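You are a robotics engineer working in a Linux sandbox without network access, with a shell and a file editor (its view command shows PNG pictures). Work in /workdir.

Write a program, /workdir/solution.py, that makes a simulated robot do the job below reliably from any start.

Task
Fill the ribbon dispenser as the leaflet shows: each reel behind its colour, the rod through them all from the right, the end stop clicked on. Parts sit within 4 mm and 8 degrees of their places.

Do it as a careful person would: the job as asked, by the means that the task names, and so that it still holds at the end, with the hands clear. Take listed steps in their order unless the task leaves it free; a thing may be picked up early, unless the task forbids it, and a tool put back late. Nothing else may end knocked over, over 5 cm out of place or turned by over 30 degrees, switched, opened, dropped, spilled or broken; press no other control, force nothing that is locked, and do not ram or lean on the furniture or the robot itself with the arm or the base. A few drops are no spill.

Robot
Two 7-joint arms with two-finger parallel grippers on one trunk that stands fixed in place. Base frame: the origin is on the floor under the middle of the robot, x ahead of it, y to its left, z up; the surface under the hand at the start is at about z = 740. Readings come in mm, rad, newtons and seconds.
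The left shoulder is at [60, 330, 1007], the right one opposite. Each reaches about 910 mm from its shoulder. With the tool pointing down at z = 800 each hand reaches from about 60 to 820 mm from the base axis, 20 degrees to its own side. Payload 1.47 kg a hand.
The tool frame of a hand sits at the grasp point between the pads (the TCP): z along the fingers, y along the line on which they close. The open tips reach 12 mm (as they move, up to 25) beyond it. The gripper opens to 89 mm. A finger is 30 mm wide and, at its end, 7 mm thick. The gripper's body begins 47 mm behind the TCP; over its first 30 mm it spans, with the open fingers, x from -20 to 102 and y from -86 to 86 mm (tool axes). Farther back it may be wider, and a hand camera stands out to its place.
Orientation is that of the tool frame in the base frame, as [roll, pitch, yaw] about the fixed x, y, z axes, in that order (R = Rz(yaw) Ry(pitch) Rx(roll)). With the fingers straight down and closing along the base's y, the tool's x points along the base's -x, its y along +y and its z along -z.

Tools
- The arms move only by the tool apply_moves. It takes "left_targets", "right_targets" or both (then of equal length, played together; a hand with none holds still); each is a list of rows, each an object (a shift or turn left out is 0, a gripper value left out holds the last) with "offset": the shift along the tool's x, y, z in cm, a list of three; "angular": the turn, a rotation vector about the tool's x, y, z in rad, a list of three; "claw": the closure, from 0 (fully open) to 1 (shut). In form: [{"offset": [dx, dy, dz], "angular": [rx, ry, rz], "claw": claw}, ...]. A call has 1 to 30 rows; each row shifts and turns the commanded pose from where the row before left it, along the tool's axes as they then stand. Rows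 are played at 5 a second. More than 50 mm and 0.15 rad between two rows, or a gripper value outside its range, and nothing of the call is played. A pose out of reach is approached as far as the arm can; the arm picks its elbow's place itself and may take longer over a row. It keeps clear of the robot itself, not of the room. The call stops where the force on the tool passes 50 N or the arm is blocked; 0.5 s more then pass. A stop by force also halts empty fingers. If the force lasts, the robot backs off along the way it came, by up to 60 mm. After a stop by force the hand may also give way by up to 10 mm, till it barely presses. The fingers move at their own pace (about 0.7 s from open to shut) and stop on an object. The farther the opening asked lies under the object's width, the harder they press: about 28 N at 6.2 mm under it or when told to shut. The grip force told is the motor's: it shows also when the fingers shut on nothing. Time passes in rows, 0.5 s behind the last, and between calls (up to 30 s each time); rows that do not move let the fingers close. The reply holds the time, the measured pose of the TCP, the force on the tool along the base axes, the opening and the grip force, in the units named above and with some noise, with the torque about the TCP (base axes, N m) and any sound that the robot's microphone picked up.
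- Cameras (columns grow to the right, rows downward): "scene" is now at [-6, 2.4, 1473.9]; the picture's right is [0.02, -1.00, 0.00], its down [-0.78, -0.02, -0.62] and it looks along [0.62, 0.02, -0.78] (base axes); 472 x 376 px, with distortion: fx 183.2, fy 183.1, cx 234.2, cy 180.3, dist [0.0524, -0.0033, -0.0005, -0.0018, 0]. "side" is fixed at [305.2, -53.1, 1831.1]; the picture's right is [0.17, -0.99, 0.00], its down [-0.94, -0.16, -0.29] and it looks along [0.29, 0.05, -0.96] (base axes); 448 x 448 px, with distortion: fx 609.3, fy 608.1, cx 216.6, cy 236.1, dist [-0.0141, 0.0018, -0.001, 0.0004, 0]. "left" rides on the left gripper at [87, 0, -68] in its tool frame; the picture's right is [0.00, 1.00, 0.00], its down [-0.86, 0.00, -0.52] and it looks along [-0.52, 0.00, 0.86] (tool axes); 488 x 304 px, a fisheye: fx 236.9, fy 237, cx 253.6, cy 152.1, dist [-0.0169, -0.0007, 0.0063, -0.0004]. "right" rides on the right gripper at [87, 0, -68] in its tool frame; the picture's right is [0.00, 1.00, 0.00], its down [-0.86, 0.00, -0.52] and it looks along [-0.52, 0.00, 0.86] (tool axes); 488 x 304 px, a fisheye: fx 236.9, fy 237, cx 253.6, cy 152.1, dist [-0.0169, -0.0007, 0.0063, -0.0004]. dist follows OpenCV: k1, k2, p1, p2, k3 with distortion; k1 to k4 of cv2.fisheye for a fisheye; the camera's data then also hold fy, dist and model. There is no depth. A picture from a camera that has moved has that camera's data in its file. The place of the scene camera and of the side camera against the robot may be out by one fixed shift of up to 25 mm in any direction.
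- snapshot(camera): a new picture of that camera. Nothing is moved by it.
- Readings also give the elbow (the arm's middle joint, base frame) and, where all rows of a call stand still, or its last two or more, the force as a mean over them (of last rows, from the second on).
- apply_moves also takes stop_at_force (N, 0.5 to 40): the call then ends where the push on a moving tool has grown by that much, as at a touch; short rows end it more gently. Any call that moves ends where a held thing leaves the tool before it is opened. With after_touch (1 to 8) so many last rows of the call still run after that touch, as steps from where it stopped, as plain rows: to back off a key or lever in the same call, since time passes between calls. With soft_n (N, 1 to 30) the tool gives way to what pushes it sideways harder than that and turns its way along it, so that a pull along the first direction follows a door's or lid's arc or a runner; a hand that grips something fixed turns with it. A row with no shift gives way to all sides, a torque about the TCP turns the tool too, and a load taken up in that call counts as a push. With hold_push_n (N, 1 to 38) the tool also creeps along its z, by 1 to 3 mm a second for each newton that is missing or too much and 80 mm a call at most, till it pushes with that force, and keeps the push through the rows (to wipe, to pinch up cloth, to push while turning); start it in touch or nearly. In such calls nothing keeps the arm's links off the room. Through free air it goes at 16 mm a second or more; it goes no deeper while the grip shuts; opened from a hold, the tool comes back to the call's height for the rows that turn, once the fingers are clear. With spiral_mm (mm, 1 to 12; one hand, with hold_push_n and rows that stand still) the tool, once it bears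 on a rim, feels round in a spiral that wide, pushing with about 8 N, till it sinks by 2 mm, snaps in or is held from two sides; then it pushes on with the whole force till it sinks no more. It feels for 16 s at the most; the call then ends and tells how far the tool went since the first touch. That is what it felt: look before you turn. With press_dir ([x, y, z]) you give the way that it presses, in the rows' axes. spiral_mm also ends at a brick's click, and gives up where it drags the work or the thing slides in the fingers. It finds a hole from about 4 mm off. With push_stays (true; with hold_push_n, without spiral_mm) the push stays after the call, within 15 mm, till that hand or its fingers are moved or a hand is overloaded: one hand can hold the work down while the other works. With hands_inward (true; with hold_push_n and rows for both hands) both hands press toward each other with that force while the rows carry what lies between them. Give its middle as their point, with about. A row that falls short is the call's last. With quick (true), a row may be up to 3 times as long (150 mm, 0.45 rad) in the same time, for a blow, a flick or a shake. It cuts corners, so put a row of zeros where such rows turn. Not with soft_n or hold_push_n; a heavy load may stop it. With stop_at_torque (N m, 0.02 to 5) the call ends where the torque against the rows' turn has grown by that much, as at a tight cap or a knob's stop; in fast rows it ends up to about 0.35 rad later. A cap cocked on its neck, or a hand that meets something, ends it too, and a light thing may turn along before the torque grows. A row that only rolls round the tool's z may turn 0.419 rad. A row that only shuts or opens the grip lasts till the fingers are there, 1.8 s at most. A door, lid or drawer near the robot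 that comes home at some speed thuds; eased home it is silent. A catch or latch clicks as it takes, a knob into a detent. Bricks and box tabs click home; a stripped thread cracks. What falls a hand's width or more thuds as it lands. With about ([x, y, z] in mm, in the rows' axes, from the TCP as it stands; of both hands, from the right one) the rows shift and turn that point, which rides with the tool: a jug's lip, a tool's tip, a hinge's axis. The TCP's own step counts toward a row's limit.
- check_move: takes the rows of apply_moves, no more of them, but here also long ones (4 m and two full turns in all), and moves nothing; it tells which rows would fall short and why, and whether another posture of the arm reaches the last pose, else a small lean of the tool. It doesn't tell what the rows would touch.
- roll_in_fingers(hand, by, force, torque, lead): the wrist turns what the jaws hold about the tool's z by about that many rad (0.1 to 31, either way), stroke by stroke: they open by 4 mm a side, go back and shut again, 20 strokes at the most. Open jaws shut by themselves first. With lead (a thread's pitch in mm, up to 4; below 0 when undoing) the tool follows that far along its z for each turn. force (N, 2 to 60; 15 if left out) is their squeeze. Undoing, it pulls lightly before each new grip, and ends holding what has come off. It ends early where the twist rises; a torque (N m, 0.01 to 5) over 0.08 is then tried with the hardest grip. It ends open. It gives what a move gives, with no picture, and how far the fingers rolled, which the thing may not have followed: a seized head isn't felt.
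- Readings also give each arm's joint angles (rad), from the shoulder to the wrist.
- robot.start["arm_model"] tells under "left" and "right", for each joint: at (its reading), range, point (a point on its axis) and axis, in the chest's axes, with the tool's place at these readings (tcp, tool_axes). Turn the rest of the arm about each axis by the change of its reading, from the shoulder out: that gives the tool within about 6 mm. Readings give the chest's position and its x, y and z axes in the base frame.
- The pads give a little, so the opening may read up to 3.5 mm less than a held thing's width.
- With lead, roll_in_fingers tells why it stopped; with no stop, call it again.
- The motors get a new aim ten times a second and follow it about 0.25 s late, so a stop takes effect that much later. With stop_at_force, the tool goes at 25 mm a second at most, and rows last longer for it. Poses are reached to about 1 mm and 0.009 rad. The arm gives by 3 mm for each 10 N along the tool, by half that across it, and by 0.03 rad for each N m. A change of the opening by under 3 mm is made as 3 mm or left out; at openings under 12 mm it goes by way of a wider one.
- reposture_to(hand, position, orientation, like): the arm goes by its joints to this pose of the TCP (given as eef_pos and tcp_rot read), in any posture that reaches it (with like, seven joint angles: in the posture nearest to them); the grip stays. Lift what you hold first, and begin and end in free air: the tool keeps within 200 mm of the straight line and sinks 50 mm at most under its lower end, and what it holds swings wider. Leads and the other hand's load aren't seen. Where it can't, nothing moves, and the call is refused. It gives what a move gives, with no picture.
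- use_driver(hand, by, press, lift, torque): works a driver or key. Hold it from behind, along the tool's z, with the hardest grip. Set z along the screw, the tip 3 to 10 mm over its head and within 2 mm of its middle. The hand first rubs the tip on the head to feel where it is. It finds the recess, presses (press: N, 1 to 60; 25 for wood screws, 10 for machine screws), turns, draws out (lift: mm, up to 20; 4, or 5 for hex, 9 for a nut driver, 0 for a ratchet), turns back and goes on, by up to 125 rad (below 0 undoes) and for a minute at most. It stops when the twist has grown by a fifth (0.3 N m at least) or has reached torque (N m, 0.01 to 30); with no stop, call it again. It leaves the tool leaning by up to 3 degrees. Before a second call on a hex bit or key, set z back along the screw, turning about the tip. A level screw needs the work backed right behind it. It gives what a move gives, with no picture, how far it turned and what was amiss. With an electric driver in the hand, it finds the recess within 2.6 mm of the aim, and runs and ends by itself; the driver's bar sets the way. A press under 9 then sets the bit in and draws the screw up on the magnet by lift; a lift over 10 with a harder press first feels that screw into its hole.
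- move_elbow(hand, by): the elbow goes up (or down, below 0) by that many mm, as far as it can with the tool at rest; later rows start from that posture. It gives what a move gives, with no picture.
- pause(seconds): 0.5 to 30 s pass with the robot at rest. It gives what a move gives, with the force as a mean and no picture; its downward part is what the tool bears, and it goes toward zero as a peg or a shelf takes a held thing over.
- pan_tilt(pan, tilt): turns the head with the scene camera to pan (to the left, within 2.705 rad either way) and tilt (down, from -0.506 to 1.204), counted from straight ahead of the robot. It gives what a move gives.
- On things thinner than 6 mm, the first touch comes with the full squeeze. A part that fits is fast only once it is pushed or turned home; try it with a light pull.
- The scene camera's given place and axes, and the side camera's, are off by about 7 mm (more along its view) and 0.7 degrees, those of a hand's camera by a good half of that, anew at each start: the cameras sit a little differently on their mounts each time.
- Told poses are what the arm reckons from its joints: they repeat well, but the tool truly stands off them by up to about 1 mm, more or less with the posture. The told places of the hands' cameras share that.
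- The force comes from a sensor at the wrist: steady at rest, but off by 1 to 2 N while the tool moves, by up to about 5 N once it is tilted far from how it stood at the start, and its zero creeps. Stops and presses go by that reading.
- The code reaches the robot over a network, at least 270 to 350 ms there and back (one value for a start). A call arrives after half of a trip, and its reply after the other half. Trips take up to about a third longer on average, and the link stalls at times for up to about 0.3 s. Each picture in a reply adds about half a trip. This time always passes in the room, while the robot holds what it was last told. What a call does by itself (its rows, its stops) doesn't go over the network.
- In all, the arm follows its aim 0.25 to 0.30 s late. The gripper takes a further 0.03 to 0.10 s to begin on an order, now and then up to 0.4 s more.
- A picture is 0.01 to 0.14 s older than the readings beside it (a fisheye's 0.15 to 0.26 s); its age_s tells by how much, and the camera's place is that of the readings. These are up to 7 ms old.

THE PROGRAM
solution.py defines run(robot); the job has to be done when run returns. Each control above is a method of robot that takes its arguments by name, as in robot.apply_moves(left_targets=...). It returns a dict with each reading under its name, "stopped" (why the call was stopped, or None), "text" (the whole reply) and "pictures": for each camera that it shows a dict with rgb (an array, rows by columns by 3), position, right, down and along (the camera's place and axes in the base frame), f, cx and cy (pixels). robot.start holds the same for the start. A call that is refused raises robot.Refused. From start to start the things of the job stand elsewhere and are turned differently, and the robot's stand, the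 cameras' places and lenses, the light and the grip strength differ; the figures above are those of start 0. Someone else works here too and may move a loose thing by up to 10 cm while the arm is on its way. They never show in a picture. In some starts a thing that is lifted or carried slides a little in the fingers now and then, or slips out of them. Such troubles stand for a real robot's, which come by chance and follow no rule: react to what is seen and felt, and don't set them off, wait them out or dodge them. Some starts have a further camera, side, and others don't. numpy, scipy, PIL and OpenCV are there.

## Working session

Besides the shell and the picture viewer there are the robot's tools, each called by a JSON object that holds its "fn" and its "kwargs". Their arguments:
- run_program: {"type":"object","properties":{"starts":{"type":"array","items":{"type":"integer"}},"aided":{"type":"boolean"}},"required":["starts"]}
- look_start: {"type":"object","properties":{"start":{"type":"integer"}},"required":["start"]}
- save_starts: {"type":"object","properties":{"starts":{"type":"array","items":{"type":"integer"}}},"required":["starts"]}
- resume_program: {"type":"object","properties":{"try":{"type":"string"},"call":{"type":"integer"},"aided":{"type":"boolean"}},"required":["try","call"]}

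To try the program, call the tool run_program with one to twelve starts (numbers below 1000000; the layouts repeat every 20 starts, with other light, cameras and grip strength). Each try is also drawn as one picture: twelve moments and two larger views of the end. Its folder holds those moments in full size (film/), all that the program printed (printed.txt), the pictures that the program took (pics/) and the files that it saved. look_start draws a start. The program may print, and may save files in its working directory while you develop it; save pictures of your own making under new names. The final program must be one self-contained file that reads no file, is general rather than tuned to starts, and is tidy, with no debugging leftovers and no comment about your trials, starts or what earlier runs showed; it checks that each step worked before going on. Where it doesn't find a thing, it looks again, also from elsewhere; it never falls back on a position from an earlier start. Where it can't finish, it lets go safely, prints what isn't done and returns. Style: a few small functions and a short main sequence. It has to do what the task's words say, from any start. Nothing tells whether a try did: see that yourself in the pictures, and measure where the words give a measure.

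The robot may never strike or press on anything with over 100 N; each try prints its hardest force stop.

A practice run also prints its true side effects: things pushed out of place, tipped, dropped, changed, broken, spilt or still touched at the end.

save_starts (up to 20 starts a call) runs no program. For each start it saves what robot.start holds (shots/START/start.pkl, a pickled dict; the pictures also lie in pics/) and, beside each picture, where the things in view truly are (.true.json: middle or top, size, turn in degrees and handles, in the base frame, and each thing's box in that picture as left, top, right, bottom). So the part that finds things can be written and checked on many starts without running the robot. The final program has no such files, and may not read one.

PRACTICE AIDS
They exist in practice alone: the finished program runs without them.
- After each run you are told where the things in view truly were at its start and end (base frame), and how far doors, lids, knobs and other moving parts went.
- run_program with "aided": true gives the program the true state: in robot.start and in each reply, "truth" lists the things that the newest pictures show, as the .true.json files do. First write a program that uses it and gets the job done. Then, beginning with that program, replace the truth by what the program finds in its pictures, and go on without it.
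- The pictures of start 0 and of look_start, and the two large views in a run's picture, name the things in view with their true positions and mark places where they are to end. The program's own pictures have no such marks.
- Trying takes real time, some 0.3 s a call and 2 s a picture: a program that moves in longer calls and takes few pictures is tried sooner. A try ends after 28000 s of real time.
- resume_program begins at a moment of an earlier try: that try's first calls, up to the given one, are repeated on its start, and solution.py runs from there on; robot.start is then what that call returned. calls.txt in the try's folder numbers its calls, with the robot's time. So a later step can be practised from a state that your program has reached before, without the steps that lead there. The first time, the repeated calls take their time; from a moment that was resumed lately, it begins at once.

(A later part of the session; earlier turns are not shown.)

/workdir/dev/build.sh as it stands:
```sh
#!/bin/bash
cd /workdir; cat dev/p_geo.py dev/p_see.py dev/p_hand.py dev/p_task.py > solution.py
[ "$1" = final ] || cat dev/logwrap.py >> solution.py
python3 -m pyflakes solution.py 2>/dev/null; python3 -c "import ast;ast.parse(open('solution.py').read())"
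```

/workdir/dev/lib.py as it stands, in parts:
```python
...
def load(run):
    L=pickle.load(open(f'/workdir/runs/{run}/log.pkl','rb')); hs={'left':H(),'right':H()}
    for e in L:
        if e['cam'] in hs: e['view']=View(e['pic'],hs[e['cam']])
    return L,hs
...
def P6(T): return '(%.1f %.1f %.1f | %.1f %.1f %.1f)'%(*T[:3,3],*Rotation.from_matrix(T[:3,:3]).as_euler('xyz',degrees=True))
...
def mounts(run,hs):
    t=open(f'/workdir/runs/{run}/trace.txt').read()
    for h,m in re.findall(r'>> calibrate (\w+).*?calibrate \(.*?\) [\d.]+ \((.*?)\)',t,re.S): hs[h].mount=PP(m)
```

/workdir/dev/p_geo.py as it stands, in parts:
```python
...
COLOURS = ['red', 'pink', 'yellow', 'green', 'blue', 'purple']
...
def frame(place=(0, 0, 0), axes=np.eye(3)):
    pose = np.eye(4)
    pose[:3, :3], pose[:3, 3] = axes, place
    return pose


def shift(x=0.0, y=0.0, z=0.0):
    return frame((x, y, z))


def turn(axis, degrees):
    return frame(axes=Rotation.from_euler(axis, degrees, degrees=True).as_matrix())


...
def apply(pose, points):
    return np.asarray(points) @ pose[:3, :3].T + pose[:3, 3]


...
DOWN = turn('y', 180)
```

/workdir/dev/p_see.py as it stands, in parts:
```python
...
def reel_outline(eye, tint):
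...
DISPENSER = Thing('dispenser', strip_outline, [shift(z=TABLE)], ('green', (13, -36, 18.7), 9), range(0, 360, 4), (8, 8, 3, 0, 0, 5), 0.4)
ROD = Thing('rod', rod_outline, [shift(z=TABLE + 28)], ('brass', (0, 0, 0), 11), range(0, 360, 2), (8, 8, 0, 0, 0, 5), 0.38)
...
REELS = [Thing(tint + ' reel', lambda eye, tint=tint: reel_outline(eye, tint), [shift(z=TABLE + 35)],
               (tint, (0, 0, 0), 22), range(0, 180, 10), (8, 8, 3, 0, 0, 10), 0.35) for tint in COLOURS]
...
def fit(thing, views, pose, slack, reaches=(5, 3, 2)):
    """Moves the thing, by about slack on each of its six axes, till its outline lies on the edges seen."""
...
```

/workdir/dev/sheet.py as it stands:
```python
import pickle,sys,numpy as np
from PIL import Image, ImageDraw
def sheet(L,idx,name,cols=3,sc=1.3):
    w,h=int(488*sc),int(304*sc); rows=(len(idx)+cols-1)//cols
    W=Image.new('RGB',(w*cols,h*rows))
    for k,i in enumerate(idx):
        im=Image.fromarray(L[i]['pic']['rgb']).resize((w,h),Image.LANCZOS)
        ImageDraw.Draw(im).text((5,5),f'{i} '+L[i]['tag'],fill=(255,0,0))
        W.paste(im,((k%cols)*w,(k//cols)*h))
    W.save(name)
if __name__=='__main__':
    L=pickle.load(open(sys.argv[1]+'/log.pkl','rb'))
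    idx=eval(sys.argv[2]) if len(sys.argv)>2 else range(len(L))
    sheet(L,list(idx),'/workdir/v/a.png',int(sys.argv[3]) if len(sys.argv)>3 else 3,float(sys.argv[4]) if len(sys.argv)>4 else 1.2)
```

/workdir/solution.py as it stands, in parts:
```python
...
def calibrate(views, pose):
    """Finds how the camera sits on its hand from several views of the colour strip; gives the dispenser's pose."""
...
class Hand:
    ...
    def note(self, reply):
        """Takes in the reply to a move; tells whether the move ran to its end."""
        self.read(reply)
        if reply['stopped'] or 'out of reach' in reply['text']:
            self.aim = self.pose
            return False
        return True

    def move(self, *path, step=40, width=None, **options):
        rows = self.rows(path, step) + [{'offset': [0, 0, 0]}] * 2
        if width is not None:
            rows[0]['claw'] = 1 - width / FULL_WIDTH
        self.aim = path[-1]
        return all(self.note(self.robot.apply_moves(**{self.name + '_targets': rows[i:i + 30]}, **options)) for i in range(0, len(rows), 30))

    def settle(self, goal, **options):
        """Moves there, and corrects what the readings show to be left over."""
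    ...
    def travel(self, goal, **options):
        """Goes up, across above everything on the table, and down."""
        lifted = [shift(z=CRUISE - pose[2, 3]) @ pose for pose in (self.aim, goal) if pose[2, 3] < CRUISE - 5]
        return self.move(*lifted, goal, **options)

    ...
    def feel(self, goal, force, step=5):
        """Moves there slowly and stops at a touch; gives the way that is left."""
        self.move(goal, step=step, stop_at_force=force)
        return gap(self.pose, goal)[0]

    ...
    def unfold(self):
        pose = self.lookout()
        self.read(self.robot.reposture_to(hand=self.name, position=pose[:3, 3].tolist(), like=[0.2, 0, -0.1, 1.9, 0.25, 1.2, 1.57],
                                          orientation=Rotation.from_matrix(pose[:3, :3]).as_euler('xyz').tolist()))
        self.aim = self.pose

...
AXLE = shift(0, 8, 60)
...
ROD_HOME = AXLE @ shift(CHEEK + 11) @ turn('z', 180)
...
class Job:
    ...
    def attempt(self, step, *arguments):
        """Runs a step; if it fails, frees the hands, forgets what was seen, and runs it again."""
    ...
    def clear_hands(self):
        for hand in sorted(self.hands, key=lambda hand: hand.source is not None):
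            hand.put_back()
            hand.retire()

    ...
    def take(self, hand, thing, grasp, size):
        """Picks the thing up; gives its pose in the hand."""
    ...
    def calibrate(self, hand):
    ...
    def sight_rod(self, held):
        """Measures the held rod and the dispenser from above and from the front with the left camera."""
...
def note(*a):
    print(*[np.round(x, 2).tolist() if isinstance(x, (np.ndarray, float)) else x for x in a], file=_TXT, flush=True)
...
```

```bash
cd /workdir; sed -n '/>> inspect/,$p' runs/010_start0/trace.txt | cut -c1-200 | head -90
```

```text
>> inspect left
   ~ end stop [568.0, 25.0, 911.0] 169.0
#14 t=386.6 apply l[8] p=[568.2, 31.2, 929.6] F=[0.3, -0.2, -0.4] w=22.0 g=28.5  
#15 snap left -> pic 3 inspect left
    fit dispenser (568.2 5.8 740.3 | 0.00 0.00 -89.60) 1.00/96
    fit dispenser (568.2 5.7 740.0 | 0.00 0.00 -89.59) 1.00/96
#16 t=390.1 apply r[10] p=[577.0, -133.6, 849.8] F=[0.0, 0.0, 0.1] w=0.0 g=22.2  
>> back_up right
#17 t=391.7 apply r[3] p=[576.9, -127.8, 815.6] F=[-0.3, 0.2, -0.2] w=0.0 g=21.9  
#18 t=393.1 apply r[3] p=[577.6, -127.4, 816.0] F=[-0.1, 0.0, -0.1] w=0.0 g=21.9  
#19 t=396.0 apply r[10] p=[577.5, -113.1, 815.9] F=[-0.2, 0.0, 0.3] w=0.0 g=22.6 {'stop_at_force': 2.5} 
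>> line_up left end stop
   ~ end stop [574.0, 131.0, 824.0] -180.0
#20 t=398.5 apply l[8] p=[573.9, 137.0, 843.2] F=[0.5, -0.3, -0.4] w=22.0 g=27.9  
#21 snap left -> pic 4 line_up left end stop
    fit end stop (574.3 129.2 823.7 | 0.11 -2.33 -89.21) 1.00/55
    fit dispenser (567.5 4.8 740.0 | 0.00 0.00 -89.21) 0.50/15
>> inspect left
   ~ end stop [567.0, 30.0, 911.0] 178.0
#22 t=401.5 apply l[8] p=[567.2, 35.6, 930.0] F=[0.4, -0.3, -0.2] w=22.0 g=28.3  
#23 snap left -> pic 5 inspect left
    fit dispenser (568.4 5.8 740.5 | 0.00 0.00 -89.46) 0.98/92
    fit dispenser (568.4 5.6 740.0 | 0.00 0.00 -89.46) 0.98/92
   ~ end stop [574.0, 130.0, 825.0] -137.0
#24 t=404.6 apply l[8] p=[574.0, 135.3, 844.4] F=[0.2, -0.4, -0.2] w=22.0 g=27.5  
#25 snap left -> pic 6 inspect left
    fit end stop (574.6 128.2 824.5 | -0.01 0.50 -89.72) 1.00/55
    fit dispenser (567.9 5.1 740.0 | 0.00 0.00 -89.22) 0.40/12
>> inspect left
   ~ end stop [568.0, 30.0, 912.0] 179.0
#26 t=407.6 apply l[8] p=[567.9, 35.4, 930.0] F=[0.2, -0.3, -0.2] w=21.6 g=27.9  
#27 snap left -> pic 7 inspect left
    fit dispenser (568.3 5.7 740.7 | 0.00 0.00 -89.61) 0.96/91
    fit dispenser (568.2 5.4 740.0 | 0.00 0.00 -89.59) 0.96/91
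   ~ end stop [574.0, 131.0, 826.0] -164.0
#28 t=410.7 apply l[8] p=[574.4, 135.6, 844.2] F=[0.4, -0.5, -0.1] w=21.6 g=27.8  
#29 snap left -> pic 8 inspect left
    fit end stop (574.7 128.4 825.1 | 0.10 -0.32 -89.27) 0.98/52
    fit dispenser (567.5 4.8 740.0 | 0.00 0.00 -89.46) 0.53/16
>> inspect left
   ~ end stop [568.0, 30.0, 912.0] 180.0
#30 t=413.8 apply l[8] p=[567.5, 35.5, 929.6] F=[0.3, -0.5, -0.3] w=21.6 g=27.8  
#31 snap left -> pic 9 inspect left
    fit dispenser (568.2 5.6 740.5 | 0.00 0.00 -89.50) 0.97/91
    fit dispenser (568.2 5.4 740.0 | 0.00 0.00 -89.49) 0.98/92
   ~ end stop [574.0, 131.0, 825.0] -161.0
#32 t=416.8 apply l[8] p=[573.9, 135.4, 843.2] F=[0.2, -0.3, -0.3] w=21.6 g=27.7  
#33 snap left -> pic 10 inspect left
    fit end stop (574.5 127.7 823.6 | 0.04 -1.69 -89.11) 0.96/53
    fit dispenser (568.0 4.4 740.0 | 0.00 0.00 -89.33) 0.47/14
>> inspect left
   ~ end stop [568.0, 30.0, 913.0] 177.0
#34 t=419.9 apply l[8] p=[568.0, 35.8, 930.0] F=[0.4, -0.3, -0.2] w=21.6 g=27.9  
#35 snap left -> pic 11 inspect left
    fit dispenser (568.3 5.6 740.4 | 0.00 0.00 -89.56) 0.96/92
    fit dispenser (568.2 5.5 740.0 | 0.00 0.00 -89.56) 0.96/92
   ~ end stop [574.0, 131.0, 827.0] -166.0
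#36 t=422.9 apply l[8] p=[574.1, 135.8, 844.6] F=[0.2, -0.4, -0.3] w=21.6 g=28.2  
#37 snap left -> pic 12 inspect left
    fit end stop (574.3 127.8 825.7 | -0.07 1.06 -88.48) 0.92/49
    fit dispenser (567.2 4.7 740.0 | 0.00 0.00 -89.67) 0.40/12
>> inspect left
   ~ end stop [567.0, 30.0, 914.0] 179.0
#38 t=426.0 apply l[8] p=[567.2, 35.9, 929.9] F=[0.5, -0.2, -0.2] w=21.6 g=28.5  
#39 snap left -> pic 13 inspect left
    fit dispenser (568.3 5.6 740.2 | 0.00 0.00 -89.53) 0.96/92
    fit dispenser (568.3 5.5 740.0 | 0.00 0.00 -89.53) 0.96/92
   ~ end stop [574.0, 132.0, 827.0] -173.0
#40 t=429.1 apply l[8] p=[574.4, 136.9, 843.1] F=[0.3, -0.4, -0.1] w=21.6 g=28.1  
   ~ end stop [575.0, 109.0, 802.0] -173.0
#41 t=432.7 apply l[14] p=[574.7, 114.1, 818.2] F=[0.3, -0.3, -0.2] w=21.6 g=27.9 {'stop_at_force': 3} 
>> squeeze
#42 t=434.4 apply l[4] p=[574.9, 112.2, 817.9] F=[0.2, -0.5, 0.1] w=21.6 g=27.9 r[4] p=[577.4, -111.2, 815.6] F=[0.0, 0.0, 0.1] w=0.0 g=22.1  
#43 t=436.1 apply l[4] p=[575.0, 111.1, 818.1] F=[0.4, 2.1, 0.4] w=21.6 g=27.5 r[4] p=[577.5, -108.7, 816.1] F=[0.0, -0.1, 0.3] w=0.0 g=22.0  
#44 t=437.7 apply l[4] p=[574.9, 110.7, 817.6] F=[1.4, 4.3, 0.4] w=21.6 g=28.5 r[4] p=[577.5, -106.9, 815.7] F=[-0.4, 0.0, 0.1] w=0.0 g=22.5  
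#45 t=439.8 apply l[6] p=[574.7, 113.7, 817.6] F=[0.5, -0.5, 0.0] w=21.6 g=27.9 r[6] p=[577.3, -113.3, 815.6] F=[-0.3, 0.1, -0.1] w=0.0 g=21.7  
   ~ end stop [539.0, 159.0, 751.0] 15.0
#46 t=441.1 apply l[1] p=[574.7, 113.7, 817.6] F=[0.5, -0.6, 0.1] w=36.0 g=0.0  
   ~ end stop [503.0, 147.0, 751.0] -167.0
#47 t=443.1 apply l[6] p=[574.9, 142.3, 819.4] F=[0.1, -0.2, -0.1] w=36.0 g=0.1  
>> back_up left
#48 t=444.6 apply l[3] p=[573.9, 139.3, 815.3] F=[0.6, -0.3, -0.2] w=0.0 g=22.0  
#49 t=446.1 apply l[3] p=[575.0, 140.3, 815.2] F=[0.5, -0.4, -0.2] w=0.0 g=22.2  
#50 t=447.5 apply l[3] p=[576.1, 139.2, 816.1] F=[0.5, -0.4, -0.2] w=0.0 g=21.7  
#51 t=450.2 apply l[9] p=[575.4, 126.2, 815.0] F=[0.4, -0.2, -0.1] w=0.0 g=21.7 {'stop_at_force': 2.5} 
>> squeeze
#52 t=451.9 apply l[4] p=[575.5, 124.3, 814.8] F=[0.4, -0.2, 0.0] w=0.0 g=21.8 r[4] p=[577.3, -111.4, 815.6] F=[0.0, 0.3, 0.4] w=0.0 g=22.0  
#53 t=453.5 apply l[4] p=[575.2, 122.0, 815.0] F=[0.4, -0.1, -0.2] w=0.0 g=22.5 r[4] p=[577.3, -109.1, 815.6] F=[-0.1, 0.1, -0.1] w=0.0 g=22.1  
#54 t=455.2 apply l[4] p=[575.3, 120.0, 814.9] F=[0.3, -0.3, -0.1] w=0.0 g=22.1 r[4] p=[577.3, -106.4, 815.6] F=[0.1, 0.0, 0.2] w=0.0 g=22.8  
#55 t=456.9 apply l[4] p=[575.2, 118.0, 814.9] F=[0.5, -0.2, -0.1] w=0.0 g=22.1 r[4] p=[577.2, -104.4, 815.6] F=[0.2, -0.1, 0.5] w=0.0 g=21.8  
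```

```bash
cd /workdir; head -20 runs/010_start0/trace.txt | cut -c1-150; sed -n '188,206p' runs/010_start0/calls.txt | tr '\n' ';'; python3 dev/sheet.py runs/010_start0 "[3,4,12,14]" 2 1.3
```

```text
>> cap
   ~ ribbon dispenser [569.0, 6.0, 780.0] -89.0
   ~ pink satin reel [576.0, 45.0, 798.0] 1.0
   ~ yellow satin reel [576.0, 19.0, 798.0] 1.0
   ~ red satin reel [576.0, 70.0, 798.0] 1.0
   ~ purple satin reel [577.0, -59.0, 798.0] -179.0
   ~ green satin reel [576.0, -7.0, 798.0] 1.0
   ~ blue satin reel [577.0, -33.0, 798.0] -179.0
   ~ dispenser rod [577.0, -192.0, 748.0] 10.0
   ~ end stop [464.0, 134.0, 759.0] -178.0
#1 t=365.6 apply r[6] p=[499.7, -340.2, 989.7] F=[0.1, 0.3, 0.0] w=40.0 g=0.0  
#2 t=367.1 apply r[1] p=[499.9, -340.0, 989.6] F=[0.1, 0.1, 0.0] w=88.7 g=0.0  
>> take left end stop
>> reach_for left end stop
>> find end stop
    best_fix end stop (463.7 130.1 759.0 | 0.00 0.00 92.25)
#3 t=369.9 apply l[9] p=[464.4, 138.1, 887.0] F=[0.3, 0.0, -0.1] w=43.9 g=0.1  
#4 snap left -> pic 0 find end stop
    fit end stop (464.5 131.9 759.0 | 0.00 0.00 91.67) 1.00/56
#5 t=372.2 apply l[4] p=[465.0, 140.0, 813.0] F=[0.5, 0.0, -0.1] w=43.9 g=0.0  
188 333.4 s apply_moves;189 338.8 s apply_moves;190 342.4 s apply_moves;191 342.8 s snapshot;192 345.7 s apply_moves;193 346.1 s snapshot;194 348.2 s apply_moves;195 348.6 s snapshot;196 351.3 s apply_moves;197 352.7 s apply_moves;198 354.3 s apply_moves;199 354.6 s snapshot;200 356.1 s apply_moves;201 358.2 s apply_moves;202 358.6 s snapshot;203 361.6 s apply_moves;204 363.1 s apply_moves;205 365.6 s apply_moves;206 367.1 s apply_moves;
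```

View /workdir/v/a.png

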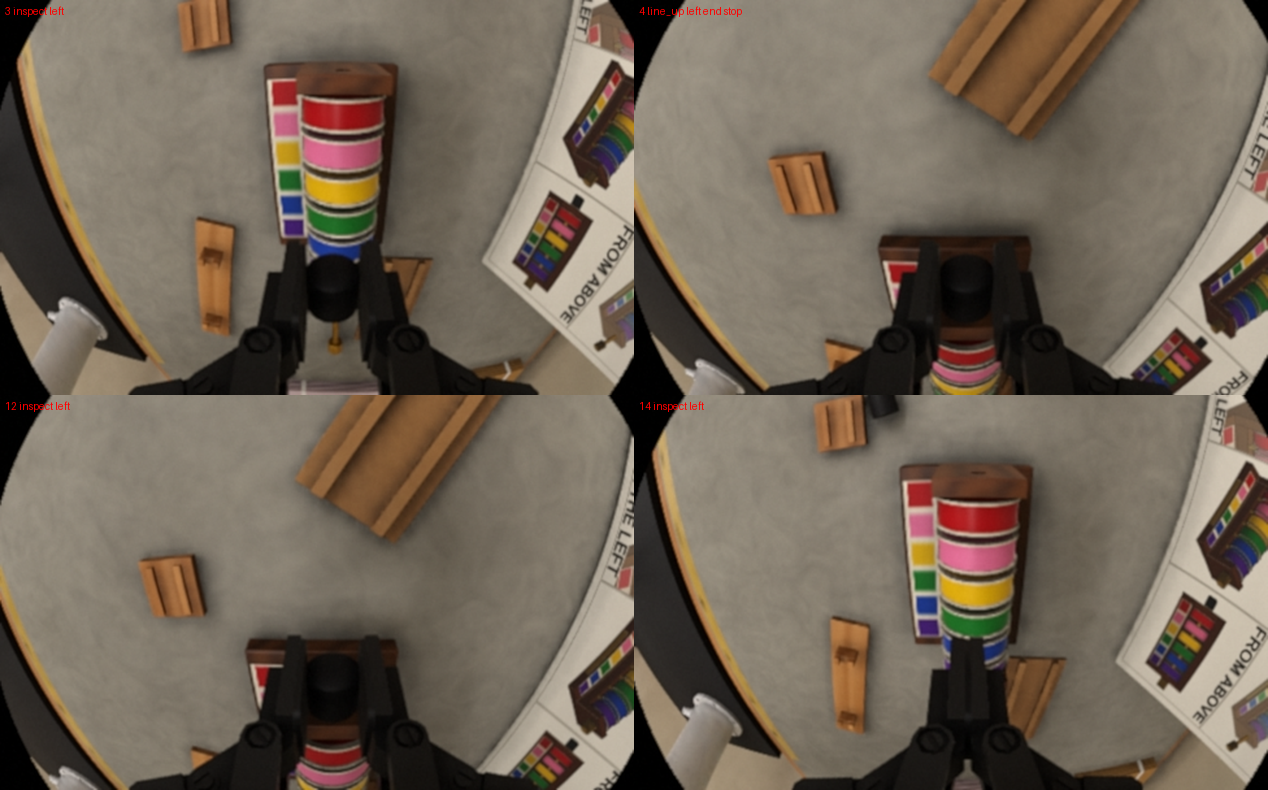

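```bash
cd /workdir/dev
cat > t24.py <<'E'
from lib import *
for run in sys.argv[1:]:
    L=pickle.load(open(f'/workdir/runs/{run}/log.pkl','rb'))
    for i,e in enumerate(L):
        if 'sight' in e['tag']:
            T={t['name']:t for t in e['read']['truth']}
            r=T.get('dispenser rod'); d=T.get('ribbon dispenser')
            print(run,i,e['last']['right_eef_pos'],np.round(np.degrees(e['last']['right_tcp_rot']),2),e['last']['right_torque'],{k:v for k,v in (r or {}).items() if k!='name'},d and d['centre'])
E
python3 t24.py 008_start0 008_start1 008_start3 009_start0 | cut -c1-250
```

```text
008_start0 51 [576.1, -305.0, 816.4] [ 1.7991e+02 -1.7000e-01 -8.9780e+01] [-0.13, -0.05, 0.0] {'centre': [575.0, -206.0, 799.0], 'size': [22.0, 22.0, 212.0], 'yaw': 2.0, 'tilt': 90, 'foot_top_z': [785.0, 812.0]} [569.0, 2.0, 780.0]
008_start0 52 [575.8, -305.1, 816.8] [ 1.7991e+02 -1.7000e-01 -8.9780e+01] [-0.08, -0.02, 0.0] {'centre': [575.0, -206.0, 799.0], 'size': [22.0, 22.0, 212.0], 'yaw': 2.0, 'tilt': 90, 'foot_top_z': [786.0, 813.0]} [569.0, 2.0, 780.0]
008_start0 53 [577.6, -304.8, 815.4] [ 1.7991e+02 -1.7000e-01 -8.9780e+01] [-0.15, -0.02, -0.01] {'centre': [577.0, -206.0, 798.0], 'size': [22.0, 22.0, 212.0], 'yaw': 2.0, 'tilt': 90, 'foot_top_z': [785.0, 812.0]} [569.0, 2.0, 780.0]
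008_start0 54 [577.4, -304.9, 815.8] [ 1.7991e+02 -1.7000e-01 -8.9780e+01] [-0.07, 0.0, -0.02] {'centre': [577.0, -206.0, 798.0], 'size': [22.0, 22.0, 212.0], 'yaw': 2.0, 'tilt': 90, 'foot_top_z': [785.0, 812.0]} [569.0, 2.0, 780.0]
008_start0 55 [577.7, -128.1, 815.7] [ 1.7979e+02 -1.1000e-01 -8.9780e+01] [-0.02, 0.11, 0.03] {'centre': [577.0, -29.0, 800.0], 'size': [22.0, 22.0, 212.0], 'yaw': -4.0, 'tilt': 89, 'foot_top_z': [786.0, 814.0]} [569.0, 2.0, 780.0]
008_start1 51 [587.3, -296.6, 816.1] [-1.7979e+02 -1.1000e-01 -9.0070e+01] [-0.09, -0.04, 0.01] {'centre': [587.0, -197.0, 798.0], 'size': [22.0, 22.0, 212.0], 'yaw': 2.0, 'tilt': 90, 'foot_top_z': [785.0, 812.0]} [580.0, 11.0, 780.0]
008_start1 52 [587.2, -296.3, 816.1] [-1.7979e+02 -1.1000e-01 -9.0010e+01] [-0.12, -0.06, -0.01] {'centre': [587.0, -197.0, 798.0], 'size': [22.0, 22.0, 212.0], 'yaw': 2.0, 'tilt': 90, 'foot_top_z': [785.0, 812.0]} [580.0, 11.0, 780.0]
008_start1 53 [587.4, -296.5, 815.9] [ 1.7979e+02  1.1000e-01 -9.0470e+01] [-0.12, -0.06, 0.0] {'centre': [588.0, -197.0, 798.0], 'size': [22.0, 22.0, 212.0], 'yaw': 0.0, 'tilt': 90, 'foot_top_z': [785.0, 811.0]} [580.0, 11.0, 780.0]
008_start1 54 [587.2, -296.4, 815.9] [ 1.7979e+02  1.1000e-01 -9.0470e+01] [-0.07, -0.06, 0.0] {'centre': [588.0, -197.0, 798.0], 'size': [22.0, 22.0, 212.0], 'yaw': 0.0, 'tilt': 90, 'foot_top_z': [785.0, 811.0]} [580.0, 11.0, 780.0]
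008_start1 55 [586.9, -282.7, 816.0] [ 1.7979e+02  1.1000e-01 -9.0470e+01] [-0.15, -0.09, -0.01] {'centre': [588.0, -183.0, 792.0], 'size': [22.0, 22.0, 212.0], 'yaw': 16.0, 'tilt': 93, 'foot_top_z': [774.0, 811.0]} [580.0, 15.0, 780.0]
008_start3 51 [547.1, -279.6, 816.3] [-1.7991e+02  1.7000e-01 -9.0810e+01] [-0.13, 0.04, 0.0] {'centre': [548.0, -180.0, 799.0], 'size': [22.0, 22.0, 212.0], 'yaw': -1.0, 'tilt': 90, 'foot_top_z': [786.0, 812.0]} [544.0, 28.0, 780.0]
008_start3 52 [547.0, -279.5, 816.2] [-1.7991e+02  1.7000e-01 -9.0810e+01] [-0.08, 0.02, 0.0] {'centre': [548.0, -180.0, 799.0], 'size': [22.0, 22.0, 212.0], 'yaw': -1.0, 'tilt': 90, 'foot_top_z': [786.0, 812.0]} [544.0, 28.0, 780.0]
008_start3 53 [550.2, -279.7, 816.8] [-1.7979e+02  1.7000e-01 -9.0810e+01] [-0.13, 0.03, 0.01] {'centre': [551.0, -180.0, 799.0], 'size': [22.0, 22.0, 212.0], 'yaw': -1.0, 'tilt': 90, 'foot_top_z': [786.0, 812.0]} [544.0, 28.0, 780.0]
008_start3 54 [550.0, -280.3, 816.6] [-179.91    0.    -90.99] [-0.09, 0.06, 0.0] {'centre': [551.0, -181.0, 799.0], 'size': [22.0, 22.0, 212.0], 'yaw': 0.0, 'tilt': 90, 'foot_top_z': [786.0, 812.0]} [544.0, 28.0, 780.0]
008_start3 55 [550.2, -100.0, 816.3] [179.79   0.52 -90.7 ] [0.06, 0.05, -0.03] {'centre': [551.0, -1.0, 800.0], 'size': [22.0, 22.0, 212.0], 'yaw': -3.0, 'tilt': 90, 'foot_top_z': [786.0, 813.0]} [544.0, 28.0, 780.0]
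009_start0 2 [575.9, -305.1, 816.0] [180.02   0.   -90.01] [-0.17, 0.0, -0.01] {'centre': [576.0, -206.0, 799.0], 'size': [22.0, 22.0, 212.0], 'yaw': 0.0, 'tilt': 90, 'foot_top_z': [786.0, 812.0]} [569.0, 2.0, 780.0]
009_start0 3 [575.7, -305.3, 815.9] [180.02   0.   -90.01] [-0.19, -0.01, -0.01] {'centre': [575.0, -206.0, 799.0], 'size': [22.0, 22.0, 212.0], 'yaw': 0.0, 'tilt': 90, 'foot_top_z': [786.0, 812.0]} [569.0, 2.0, 780.0]
009_start0 4 [577.2, -267.6, 815.9] [ 1.8002e+02 -1.1000e-01 -9.0010e+01] [-0.05, -0.01, -0.01] {'centre': [577.0, -168.0, 799.0], 'size': [22.0, 22.0, 212.0], 'yaw': 0.0, 'tilt': 90, 'foot_top_z': [786.0, 812.0]} [569.0, 2.0, 780.0]
009_start0 5 [576.9, -101.6, 816.1] [-180.02   -0.29  -89.9 ] [-0.09, 0.0, 0.04] {'centre': [577.0, -3.0, 800.0], 'size': [22.0, 22.0, 212.0], 'yaw': -2.0, 'tilt': 90, 'foot_top_z': [786.0, 814.0]} [569.0, 2.0, 780.0]
009_start0 6 [576.6, -100.9, 905.5] [-180.02   -0.29  -89.9 ] [-0.03, -0.01, -0.02] {'centre': [577.0, -2.0, 799.0], 'size': [22.0, 22.0, 212.0], 'yaw': 0.0, 'tilt': 90, 'foot_top_z': [786.0, 812.0]} [568.0, 2.0, 780.0]
```

```bash
cd /workdir/dev; cat > t25.py <<'E'
from lib import *
def HP(e,h): r=e['read'] if h+'_eef_pos' in e['read'] else e['last']; return frame(r[h+'_eef_pos'],Rotation.from_euler('xyz',r[h+'_tcp_rot']).as_matrix())
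def arcs(tint): return REELS[COLOURS.index(tint)]._replace(outline=lambda eye: reel_outline(eye,tint)[2:4] if eye[0]>-10 else [p for p in reel_outline(eye,tint)[2:] if len(p)<18])
for run,src,idx in (('008_start0','008_start0',(51,53)),('008_start1','008_start1',(51,53)),('008_start3','008_start3',(51,53)),('009_start0','008_start0',(2,))):
    L,hs=load(run); mounts(src,hs)
    for i in idx:
        vs=[L[i]['view'],L[i+1]['view']]
        T={t['name']:t for t in L[i]['read']['truth']}; D=shift(*T['ribbon dispenser']['centre'][:2],740)@turn('z',-90)
        D=fit(DISPENSER,vs,D,(3,3,0,0,0,1)).pose
        R=fit(ROD,vs,HP(L[i],'right')@DOWN@shift(6,0,-17),(3,2,4,0,3,2),(14,7,3,2)).pose
        print(run,i,'D',P6(D),'rod ends in D',np.round(apply(inv(D)@R,[[0,0,0],[95,0,0],[201,0,0]]),1).tolist(),'true mid',T['dispenser rod']['centre'],T['dispenser rod']['foot_top_z'])
        print('    per view', [np.round((inv(D)@fit(DISPENSER,[v],D,(3,3,0,0,0,0)).pose)[:2,3],2).tolist() for v in vs],
              'D z free',np.round((inv(D)@fit(DISPENSER,vs,D,(3,3,3,0,0,1)).pose)[:3,3],2).tolist(),
              'reels', [np.round((inv(D)@fit(REELS[k],vs,D@shift((k-2.5)*26,8,58),(3,3,3,0,0,2)).pose)[:3,3],1).tolist() for k in (3,4,5)])
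E
python3 t25.py
```

```text
008_start0 51 D (568.5 1.2 740.0 | 0.0 0.0 -90.0) rod ends in D [[301.5, 6.5, 60.2], [206.5, 6.1, 60.4], [100.5, 5.5, 60.6]] true mid [575.0, -206.0, 799.0] [785.0, 812.0]
    per view [[0.08, -0.15], [-0.06, 0.12]] D z free [-0.03, -0.06, 0.4] reels [[12.6, 6.7, 59.8], [38.5, 6.9, 60.1], [64.3, 8.9, 58.4]]
008_start0 53 D (568.6 1.3 740.0 | 0.0 0.0 -89.9) rod ends in D [[301.1, 7.7, 59.6], [206.1, 7.5, 59.8], [100.1, 7.4, 60.0]] true mid [577.0, -206.0, 798.0] [785.0, 812.0]
    per view [[0.03, -0.08], [-0.02, 0.07]] D z free [-0.01, -0.04, 0.23] reels [[12.7, 7.0, 59.7], [38.5, 7.1, 60.0], [64.2, 7.3, 59.1]]
008_start1 51 D (580.7 11.4 740.0 | 0.0 0.0 -90.1) rod ends in D [[301.3, 7.6, 59.6], [206.3, 7.0, 59.4], [100.3, 6.3, 59.2]] true mid [587.0, -197.0, 798.0] [785.0, 812.0]
    per view [[0.12, -0.1], [-0.1, 0.11]] D z free [-0.0, -0.02, 0.24] reels [[12.0, 6.6, 59.7], [37.9, 6.6, 59.7], [62.5, 6.7, 59.7]]
008_start1 53 D (580.7 11.1 740.0 | 0.0 0.0 -90.1) rod ends in D [[300.4, 8.0, 59.0], [205.4, 8.1, 59.2], [99.4, 8.1, 59.3]] true mid [588.0, -197.0, 798.0] [785.0, 811.0]
    per view [[0.04, -0.11], [-0.05, 0.05]] D z free [-0.01, -0.03, 0.14] reels [[11.9, 6.6, 59.8], [37.8, 6.8, 59.5], [62.5, 6.8, 59.6]]
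008_start3 51 D (543.2 29.1 740.0 | 0.0 0.0 -90.0) rod ends in D [[301.0, 4.7, 59.6], [206.0, 4.6, 60.1], [100.0, 4.5, 60.7]] true mid [548.0, -180.0, 799.0] [786.0, 812.0]
    per view [[-0.26, -0.18], [0.29, 0.13]] D z free [-0.04, -0.06, 0.48] reels [[12.6, 7.1, 59.1], [38.3, 7.2, 59.2], [64.5, 8.8, 58.1]]
008_start3 53 D (543.5 29.1 740.0 | 0.0 0.0 -90.0) rod ends in D [[301.6, 7.4, 59.9], [206.6, 7.7, 60.3], [100.6, 8.0, 60.8]] true mid [551.0, -180.0, 799.0] [786.0, 812.0]
    per view [[-0.06, -0.04], [0.04, 0.02]] D z free [-0.03, -0.03, 0.08] reels [[12.5, 7.2, 58.9], [38.4, 7.2, 59.0], [64.7, 8.4, 58.0]]
009_start0 2 D (568.5 1.2 740.0 | 0.0 0.0 -90.0) rod ends in D [[301.7, 6.7, 59.0], [206.7, 6.8, 59.5], [100.7, 6.9, 60.0]] true mid [576.0, -206.0, 799.0] [786.0, 812.0]
    per view [[-0.07, 0.12], [0.07, -0.11]] D z free [0.02, 0.06, -0.34] reels [[12.6, 7.2, 59.0], [38.5, 7.1, 59.6], [64.4, 8.9, 57.9]]
```

```bash
cd /workdir/dev; ./build.sh; cat >> ../solution.py <<'E'

def _run(robot):
    job=Job(robot); self=job
    for h in job.hands: h.unfold()
    job.attempt(job.park); job.calibrate(job.left); job.calibrate(job.right); job.clear_hands()
    hand=job.right
    held = self.take(hand, ROD, lambda pose: pose @ shift(-6, 0, 17) @ DOWN, 22)
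    def goal(outside,dy=0,dz=0):
        return self.dispenser @ shift(0,dy,dz) @ ROD_HOME @ shift(-outside) @ inv(held)
    hand.travel(goal(202), step=20)
    held=self.sight_rod(held)
    for dy,dz in [(0,1),(0,2.2),(0,3.4),(0,4.6),(0,0),(0,-1.2),(0,-2.4),(1.5,1),(2.7,1),(3.9,1),(-1.5,1),(-2.7,1),(-3.9,1)]:
        hand.settle(goal(200,dy,dz),step=10)
        held=self.sight_rod(held)
        p0=hand.pose; ends=apply(inv(self.dispenser @ AXLE) @ hand.pose @ held, [[0, 0, 0], [201, 0, 0]])[:, 1:]
        s=hand.feel(shift(*(self.dispenser[:3,0]*-22))@hand.aim,2.5,step=2)
        tr={t['name']:t for t in robot.last['truth']}.get('dispenser rod')
        e2=apply(inv(self.dispenser @ AXLE) @ hand.pose @ held, [201, 0, 0])
        note('CAP',dy,dz,'tip',ends[1],'after',e2,'short %.1f'%s,hand.force,tr and (tr['centre'],tr['foot_top_z']),'held pitch %.1f'%np.degrees(np.arcsin(held[2,0])))
        hand.move(shift(*(p0-hand.aim)[:3,3])@hand.aim,step=10)
E
```

```text
(no output)
```

{"fn": "run_program", "kwargs": {"starts": [1,4,5], "aided": true}}

```text
start 1: the program ran to its end; ended at 332 s after 169 calls; force stops 0; side effects: ribbon rod is still touched; picture: runs/011_start1/film.png
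truly, at the start (base frame, mm): ribbon dispenser middle [629.0, -1.0, 780.0], turned -33.0 degrees; pink satin reel middle [672.0, 296.0, 775.0], turned 54.0 degrees; yellow satin reel middle [640.0, 251.0, 775.0], turned 54.0 degrees; red satin reel middle [609.0, 207.0, 775.0], turned 55.0 degrees; purple satin reel middle [597.0, -179.0, 775.0], turned 126.0 degrees; green satin reel middle [629.0, -223.0, 775.0], turned 126.0 degrees; blue satin reel middle [661.0, -268.0, 775.0], turned 126.0 degrees; dispenser rod middle [477.0, -291.0, 768.0], turned -10.0 degrees; end stop middle [425.0, 84.0, 759.0], turned 179.0 degrees; cap rest middle [426.0, 84.0, 746.0], turned -90.0 degrees; rod rest middle [477.0, -285.0, 755.0], turned -100.0 degrees; reel holder middle [640.0, 251.0, 746.0], turned -126.0 degrees; reel holder middle [629.0, -223.0, 746.0], turned -54.0 degrees
truly, at the end (base frame, mm): ribbon dispenser middle [581.0, 12.0, 780.0], turned -90.0 degrees; pink satin reel middle [672.0, 296.0, 775.0], turned 54.0 degrees; yellow satin reel middle [640.0, 251.0, 775.0], turned 54.0 degrees; red satin reel middle [609.0, 207.0, 775.0], turned 55.0 degrees; purple satin reel middle [616.0, -162.0, 775.0], turned 43.0 degrees; green satin reel middle [642.0, -212.0, 775.0], turned -153.0 degrees; blue satin reel middle [667.0, -261.0, 775.0], turned -153.0 degrees; dispenser rod middle [584.0, -194.0, 800.0], turned 5.0 degrees; end stop middle [425.0, 84.0, 759.0], turned 179.0 degrees; reel holder middle [642.0, -212.0, 746.0], turned -63.0 degrees; rod rest middle [478.0, -285.0, 755.0], turned -100.0 degrees; cap rest middle [426.0, 84.0, 746.0], turned -90.0 degrees; tissue paper pack middle [645.0, -610.0, 752.0], turned -93.0 degrees; reel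 holder middle [640.0, 251.0, 746.0], turned -126.0 degrees; leaflet middle [920.0, -65.0, 873.0], turned -82.0 degrees

start 4: the program ran to its end; ended at 341 s after 173 calls; force stops 0; side effects: ribbon rod is still touched; picture: runs/011_start4/film.png
truly, at the start (base frame, mm): ribbon dispenser middle [579.0, 29.0, 780.0], turned 92.0 degrees; pink satin reel middle [719.0, 332.0, 775.0], turned 93.0 degrees; yellow satin reel middle [723.0, 277.0, 775.0], turned 93.0 degrees; red satin reel middle [726.0, 222.0, 775.0], turned 93.0 degrees; purple satin reel middle [661.0, -261.0, 775.0], turned 69.0 degrees; green satin reel middle [641.0, -312.0, 775.0], turned 69.0 degrees; blue satin reel middle [622.0, -363.0, 775.0], turned 69.0 degrees; dispenser rod middle [449.0, -142.0, 768.0], turned -18.0 degrees; end stop middle [518.0, 218.0, 759.0], turned -179.0 degrees; notions box middle [380.0, 672.0, 800.0], turned 0.0 degrees; rod rest middle [450.0, -137.0, 755.0], turned -108.0 degrees; paper bag pack middle [645.0, 610.0, 755.0], turned -88.0 degrees; reel holder middle [641.0, -312.0, 746.0], turned -111.0 degrees; leaflet middle [840.0, -80.0, 873.0], turned -90.0 degrees
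truly, at the end (base frame, mm): ribbon dispenser middle [569.0, 73.0, 780.0], turned -90.0 degrees; pink satin reel middle [719.0, 332.0, 775.0], turned 93.0 degrees; yellow satin reel middle [723.0, 277.0, 775.0], turned 93.0 degrees; red satin reel middle [726.0, 222.0, 775.0], turned 93.0 degrees; purple satin reel middle [661.0, -261.0, 775.0], turned 69.0 degrees; green satin reel middle [641.0, -312.0, 775.0], turned 69.0 degrees; blue satin reel middle [622.0, -363.0, 775.0], turned 69.0 degrees; dispenser rod middle [574.0, -132.0, 801.0], turned 0.0 degrees; end stop middle [518.0, 218.0, 759.0], turned -179.0 degrees; reel holder middle [641.0, -312.0, 746.0], turned -111.0 degrees; rod rest middle [450.0, -137.0, 755.0], turned -107.0 degrees; cap rest middle [519.0, 218.0, 746.0], turned -89.0 degrees; leaflet middle [840.0, -80.0, 873.0], turned -90.0 degrees; tissue paper pack middle [645.0, -610.0, 752.0], turned -93.0 degrees; reel holder middle [723.0, 277.0, 746.0], turned -87.0 degrees

start 5: the program ran to its end; ended at 341 s after 169 calls; force stops 0; side effects: ribbon rod is still touched; picture: runs/011_start5/film.png
truly, at the start (base frame, mm): ribbon dispenser middle [605.0, 75.0, 780.0], turned -38.0 degrees; pink satin reel middle [641.0, 348.0, 775.0], turned 82.0 degrees; yellow satin reel middle [633.0, 294.0, 775.0], turned 82.0 degrees; red satin reel middle [626.0, 240.0, 775.0], turned 82.0 degrees; purple satin reel middle [607.0, -80.0, 775.0], turned 82.0 degrees; green satin reel middle [600.0, -135.0, 775.0], turned 82.0 degrees; blue satin reel middle [593.0, -189.0, 775.0], turned 83.0 degrees; dispenser rod middle [392.0, -156.0, 768.0], turned 26.0 degrees; end stop middle [427.0, 265.0, 759.0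], turned 149.0 degrees; rod rest middle [389.0, -151.0, 755.0], turned -64.0 degrees; cap rest middle [427.0, 264.0, 746.0], turned -120.0 degrees; reel holder middle [600.0, -135.0, 746.0], turned -98.0 degrees; reel holder middle [633.0, 294.0, 746.0], turned -98.0 degrees
truly, at the end (base frame, mm): ribbon dispenser middle [496.0, 25.0, 780.0], turned -90.0 degrees; pink satin reel middle [641.0, 348.0, 775.0], turned 82.0 degrees; yellow satin reel middle [633.0, 294.0, 775.0], turned 82.0 degrees; red satin reel middle [626.0, 240.0, 775.0], turned 82.0 degrees; purple satin reel middle [607.0, -80.0, 775.0], turned 82.0 degrees; green satin reel middle [600.0, -135.0, 775.0], turned 82.0 degrees; blue satin reel middle [593.0, -189.0, 775.0], turned 83.0 degrees; dispenser rod middle [500.0, -182.0, 800.0], turned 1.0 degrees; end stop middle [427.0, 265.0, 759.0], turned 149.0 degrees; rod rest middle [389.0, -151.0, 755.0], turned -64.0 degrees; reel holder middle [600.0, -135.0, 746.0], turned -98.0 degrees; tissue paper pack middle [595.0, -560.0, 752.0], turned -93.0 degrees; cap rest middle [427.0, 264.0, 746.0], turned -120.0 degrees; notions box middle [330.0, -622.0, 800.0], turned 180.0 degrees
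```

```bash
cd /workdir; for s in 1 4 5; do echo == $s; grep -E "^CAP|FAILED" runs/011_start$s/trace.txt | cut -c1-200; done
```

```text
== 1
CAP 0 1 tip [0.14, 12.52] after [94.54, -0.57, 11.82] short 17.8 [-0.3, -0.3, -0.6] ([588.0, -190.0, 805.0], [787.0, 824.0]) held pitch -6.3
CAP 0 2.2 tip [0.42, 11.08] after [94.54, 0.71, 10.46] short 18.0 [-0.1, 0.1, 0.6] ([588.0, -190.0, 806.0], [790.0, 821.0]) held pitch -8.6
CAP 0 3.4 tip [0.33, 11.23] after [87.23, -0.73, 10.43] short 10.8 [-0.8, -0.8, -0.2] ([587.0, -183.0, 806.0], [789.0, 823.0]) held pitch -10.3
CAP 0 4.6 tip [0.87, 9.24] after [87.99, 0.56, 8.73] short 10.6 [-0.4, -1.0, 0.3] ([589.0, -183.0, 806.0], [791.0, 821.0]) held pitch -11.6
CAP 0 0 tip [-0.41, 12.0] after [87.21, -1.87, 10.6] short 11.0 [-0.5, -0.9, -0.3] ([586.0, -183.0, 805.0], [786.0, 824.0]) held pitch -14.8
CAP 0 -1.2 tip [-0.43, 12.03] after [86.97, -2.56, 11.34] short 10.4 [-0.4, -0.7, -0.3] ([587.0, -182.0, 804.0], [786.0, 823.0]) held pitch -18.5
CAP 0 -2.4 tip [1.42, 12.05] after [87.86, 0.79, 11.14] short 9.9 [-0.5, -0.4, -0.4] ([588.0, -182.0, 803.0], [784.0, 823.0]) held pitch -22.5
CAP 1.5 1 tip [1.58, 6.73] after [86.77, 0.76, 4.92] short 11.2 [-0.9, -0.7, 0.0] ([589.0, -183.0, 802.0], [788.0, 816.0]) held pitch -23.5
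CAP 2.7 1 tip [2.87, 3.89] after [87.51, 3.57, 1.48] short 10.6 [-0.8, -0.5, -0.5] ([592.0, -183.0, 800.0], [787.0, 813.0]) held pitch -24.2
CAP 3.9 1 tip [4.04, 1.99] after [86.65, 4.04, 0.79] short 10.6 [-0.1, -0.1, -1.6] ([592.0, -182.0, 800.0], [787.0, 813.0]) held pitch -24.4
CAP -1.5 1 tip [-1.2, -0.23] after [77.4, -0.87, 0.06] short 0.3 [-0.2, 0.3, -1.2] ([587.0, -173.0, 800.0], [787.0, 813.0]) held pitch -24.4
CAP -2.7 1 tip [-1.86, 2.21] after [76.74, -1.57, 1.51] short 0.8 [0.2, 0.4, -1.4] ([586.0, -172.0, 800.0], [787.0, 813.0]) held pitch -24.7
CAP -3.9 1 tip [-4.7, -0.48] after [86.81, -4.9, -0.68] short 10.6 [0.1, 0.1, -1.2] ([583.0, -182.0, 799.0], [786.0, 813.0]) held pitch -24.3
== 4
CAP 0 1 tip [0.88, -0.95] after [75.33, 0.73, -0.94] short 0.7 [-0.2, 0.0, -1.1] ([577.0, -110.0, 799.0], [786.0, 812.0]) held pitch 0.1
CAP 0 2.2 tip [-0.45, 2.91] after [87.75, -0.66, 2.6] short 11.2 [-0.2, -0.7, -1.5] ([577.0, -122.0, 803.0], [789.0, 816.0]) held pitch 0.1
CAP 0 3.4 tip [1.71, 4.48] after [88.35, 1.74, 4.88] short 11.4 [-0.3, -0.5, -1.6] ([578.0, -122.0, 805.0], [791.0, 818.0]) held pitch 0.0
CAP 0 4.6 tip [-0.65, 4.71] after [87.75, -0.84, 4.21] short 11.8 [-0.4, -0.6, -1.8] ([577.0, -122.0, 804.0], [791.0, 816.0]) held pitch -0.2
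CAP 0 0 tip [-0.38, 0.74] after [76.84, -0.6, 0.64] short 0.7 [-0.3, 0.0, -1.2] ([576.0, -112.0, 800.0], [787.0, 813.0]) held pitch -0.1
CAP 0 -1.2 tip [-0.5, -2.03] after [77.38, -0.75, -1.29] short 0.8 [-0.1, 0.2, -1.2] ([577.0, -112.0, 799.0], [786.0, 812.0]) held pitch 0.3
CAP 0 -2.4 tip [0.18, -1.48] after [76.99, -0.93, -1.78] short 0.9 [-0.2, 0.2, -1.3] ([576.0, -112.0, 798.0], [784.0, 812.0]) held pitch 0.2
CAP 1.5 1 tip [1.03, 2.16] after [77.01, 0.79, 2.06] short 0.2 [-0.5, 0.3, -1.3] ([578.0, -111.0, 800.0], [787.0, 813.0]) held pitch -0.1
CAP 2.7 1 tip [2.15, 0.06] after [76.82, 1.64, -0.35] short 1.1 [-0.3, 0.3, -1.6] ([578.0, -111.0, 800.0], [787.0, 814.0]) held pitch 0.3
CAP 3.9 1 tip [3.35, 0.66] after [88.17, 3.51, 0.56] short 11.1 [0.3, -0.4, -1.4] ([580.0, -122.0, 800.0], [787.0, 814.0]) held pitch 0.7
CAP -1.5 1 tip [-1.69, 0.58] after [76.33, -1.12, 1.08] short 0.6 [0.4, 0.3, -1.6] ([576.0, -111.0, 800.0], [787.0, 813.0]) held pitch 0.4
CAP -2.7 1 tip [-3.38, -0.74] after [88.14, -3.52, -0.94] short 11.5 [0.4, 0.0, -1.2] ([574.0, -122.0, 800.0], [787.0, 813.0]) held pitch 0.7
CAP -3.9 1 tip [-3.76, 1.19] after [87.52, -3.49, 0.98] short 11.7 [0.2, 0.1, -1.5] ([573.0, -122.0, 800.0], [788.0, 813.0]) held pitch 0.6
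== 5
CAP 0 1 tip [-0.05, 1.16] after [76.59, -0.06, 1.36] short 1.1 [0.1, -0.1, -1.2] ([504.0, -160.0, 800.0], [787.0, 813.0]) held pitch 0.3
CAP 0 2.2 tip [1.23, 2.26] after [76.87, 0.59, 2.46] short 0.7 [0.1, -0.3, -1.3] ([504.0, -160.0, 801.0], [788.0, 814.0]) held pitch 0.1
CAP 0 3.4 tip [0.27, 3.44] after [77.2, 0.34, 2.52] short 0.7 [0.1, -0.2, -1.3] ([504.0, -160.0, 801.0], [788.0, 815.0]) held pitch 0.2
CAP 0 4.6 tip [-0.21, 5.32] after [76.62, -0.15, 5.02] short 0.6 [0.5, 0.0, -1.6] ([504.0, -160.0, 802.0], [788.0, 816.0]) held pitch 0.1
CAP 0 0 tip [0.22, -3.62] after [87.14, 0.36, -3.94] short 10.2 [0.4, -0.8, -1.1] ([503.0, -170.0, 797.0], [782.0, 811.0]) held pitch 1.2
CAP 0 -1.2 tip [-0.09, -1.15] after [77.24, 0.1, -0.44] short 0.6 [0.3, -0.1, -1.0] ([503.0, -160.0, 799.0], [785.0, 812.0]) held pitch 1.1
CAP 0 -2.4 tip [0.66, -1.8] after [76.27, 0.83, -0.89] short 1.0 [0.5, -0.3, -1.2] ([504.0, -159.0, 798.0], [784.0, 812.0]) held pitch 1.0
CAP 1.5 1 tip [1.68, 2.36] after [77.34, 0.82, 2.42] short 0.7 [-0.1, 0.2, -1.0] ([504.0, -160.0, 800.0], [787.0, 814.0]) held pitch 0.4
CAP 2.7 1 tip [1.99, 0.13] after [76.4, 0.98, 0.74] short 0.6 [-0.9, 0.1, -0.2] ([505.0, -160.0, 800.0], [786.0, 813.0]) held pitch 0.3
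CAP 3.9 1 tip [3.71, 0.5] after [88.01, 3.8, 0.8] short 10.7 [0.2, -0.7, -1.1] ([508.0, -170.0, 800.0], [787.0, 813.0]) held pitch 0.5
CAP -1.5 1 tip [-0.15, -0.15] after [76.64, 0.15, -0.05] short 0.3 [0.3, -0.1, -0.8] ([503.0, -159.0, 800.0], [787.0, 813.0]) held pitch 0.7
CAP -2.7 1 tip [-3.11, 2.11] after [76.23, -1.82, 2.71] short 0.9 [0.5, 0.2, -1.1] ([502.0, -159.0, 801.0], [788.0, 814.0]) held pitch 0.6
CAP -3.9 1 tip [-1.89, 0.35] after [77.25, -0.6, 0.55] short 1.1 [0.6, 0.0, -1.0] ([501.0, -160.0, 800.0], [786.0, 813.0]) held pitch 0.9
```

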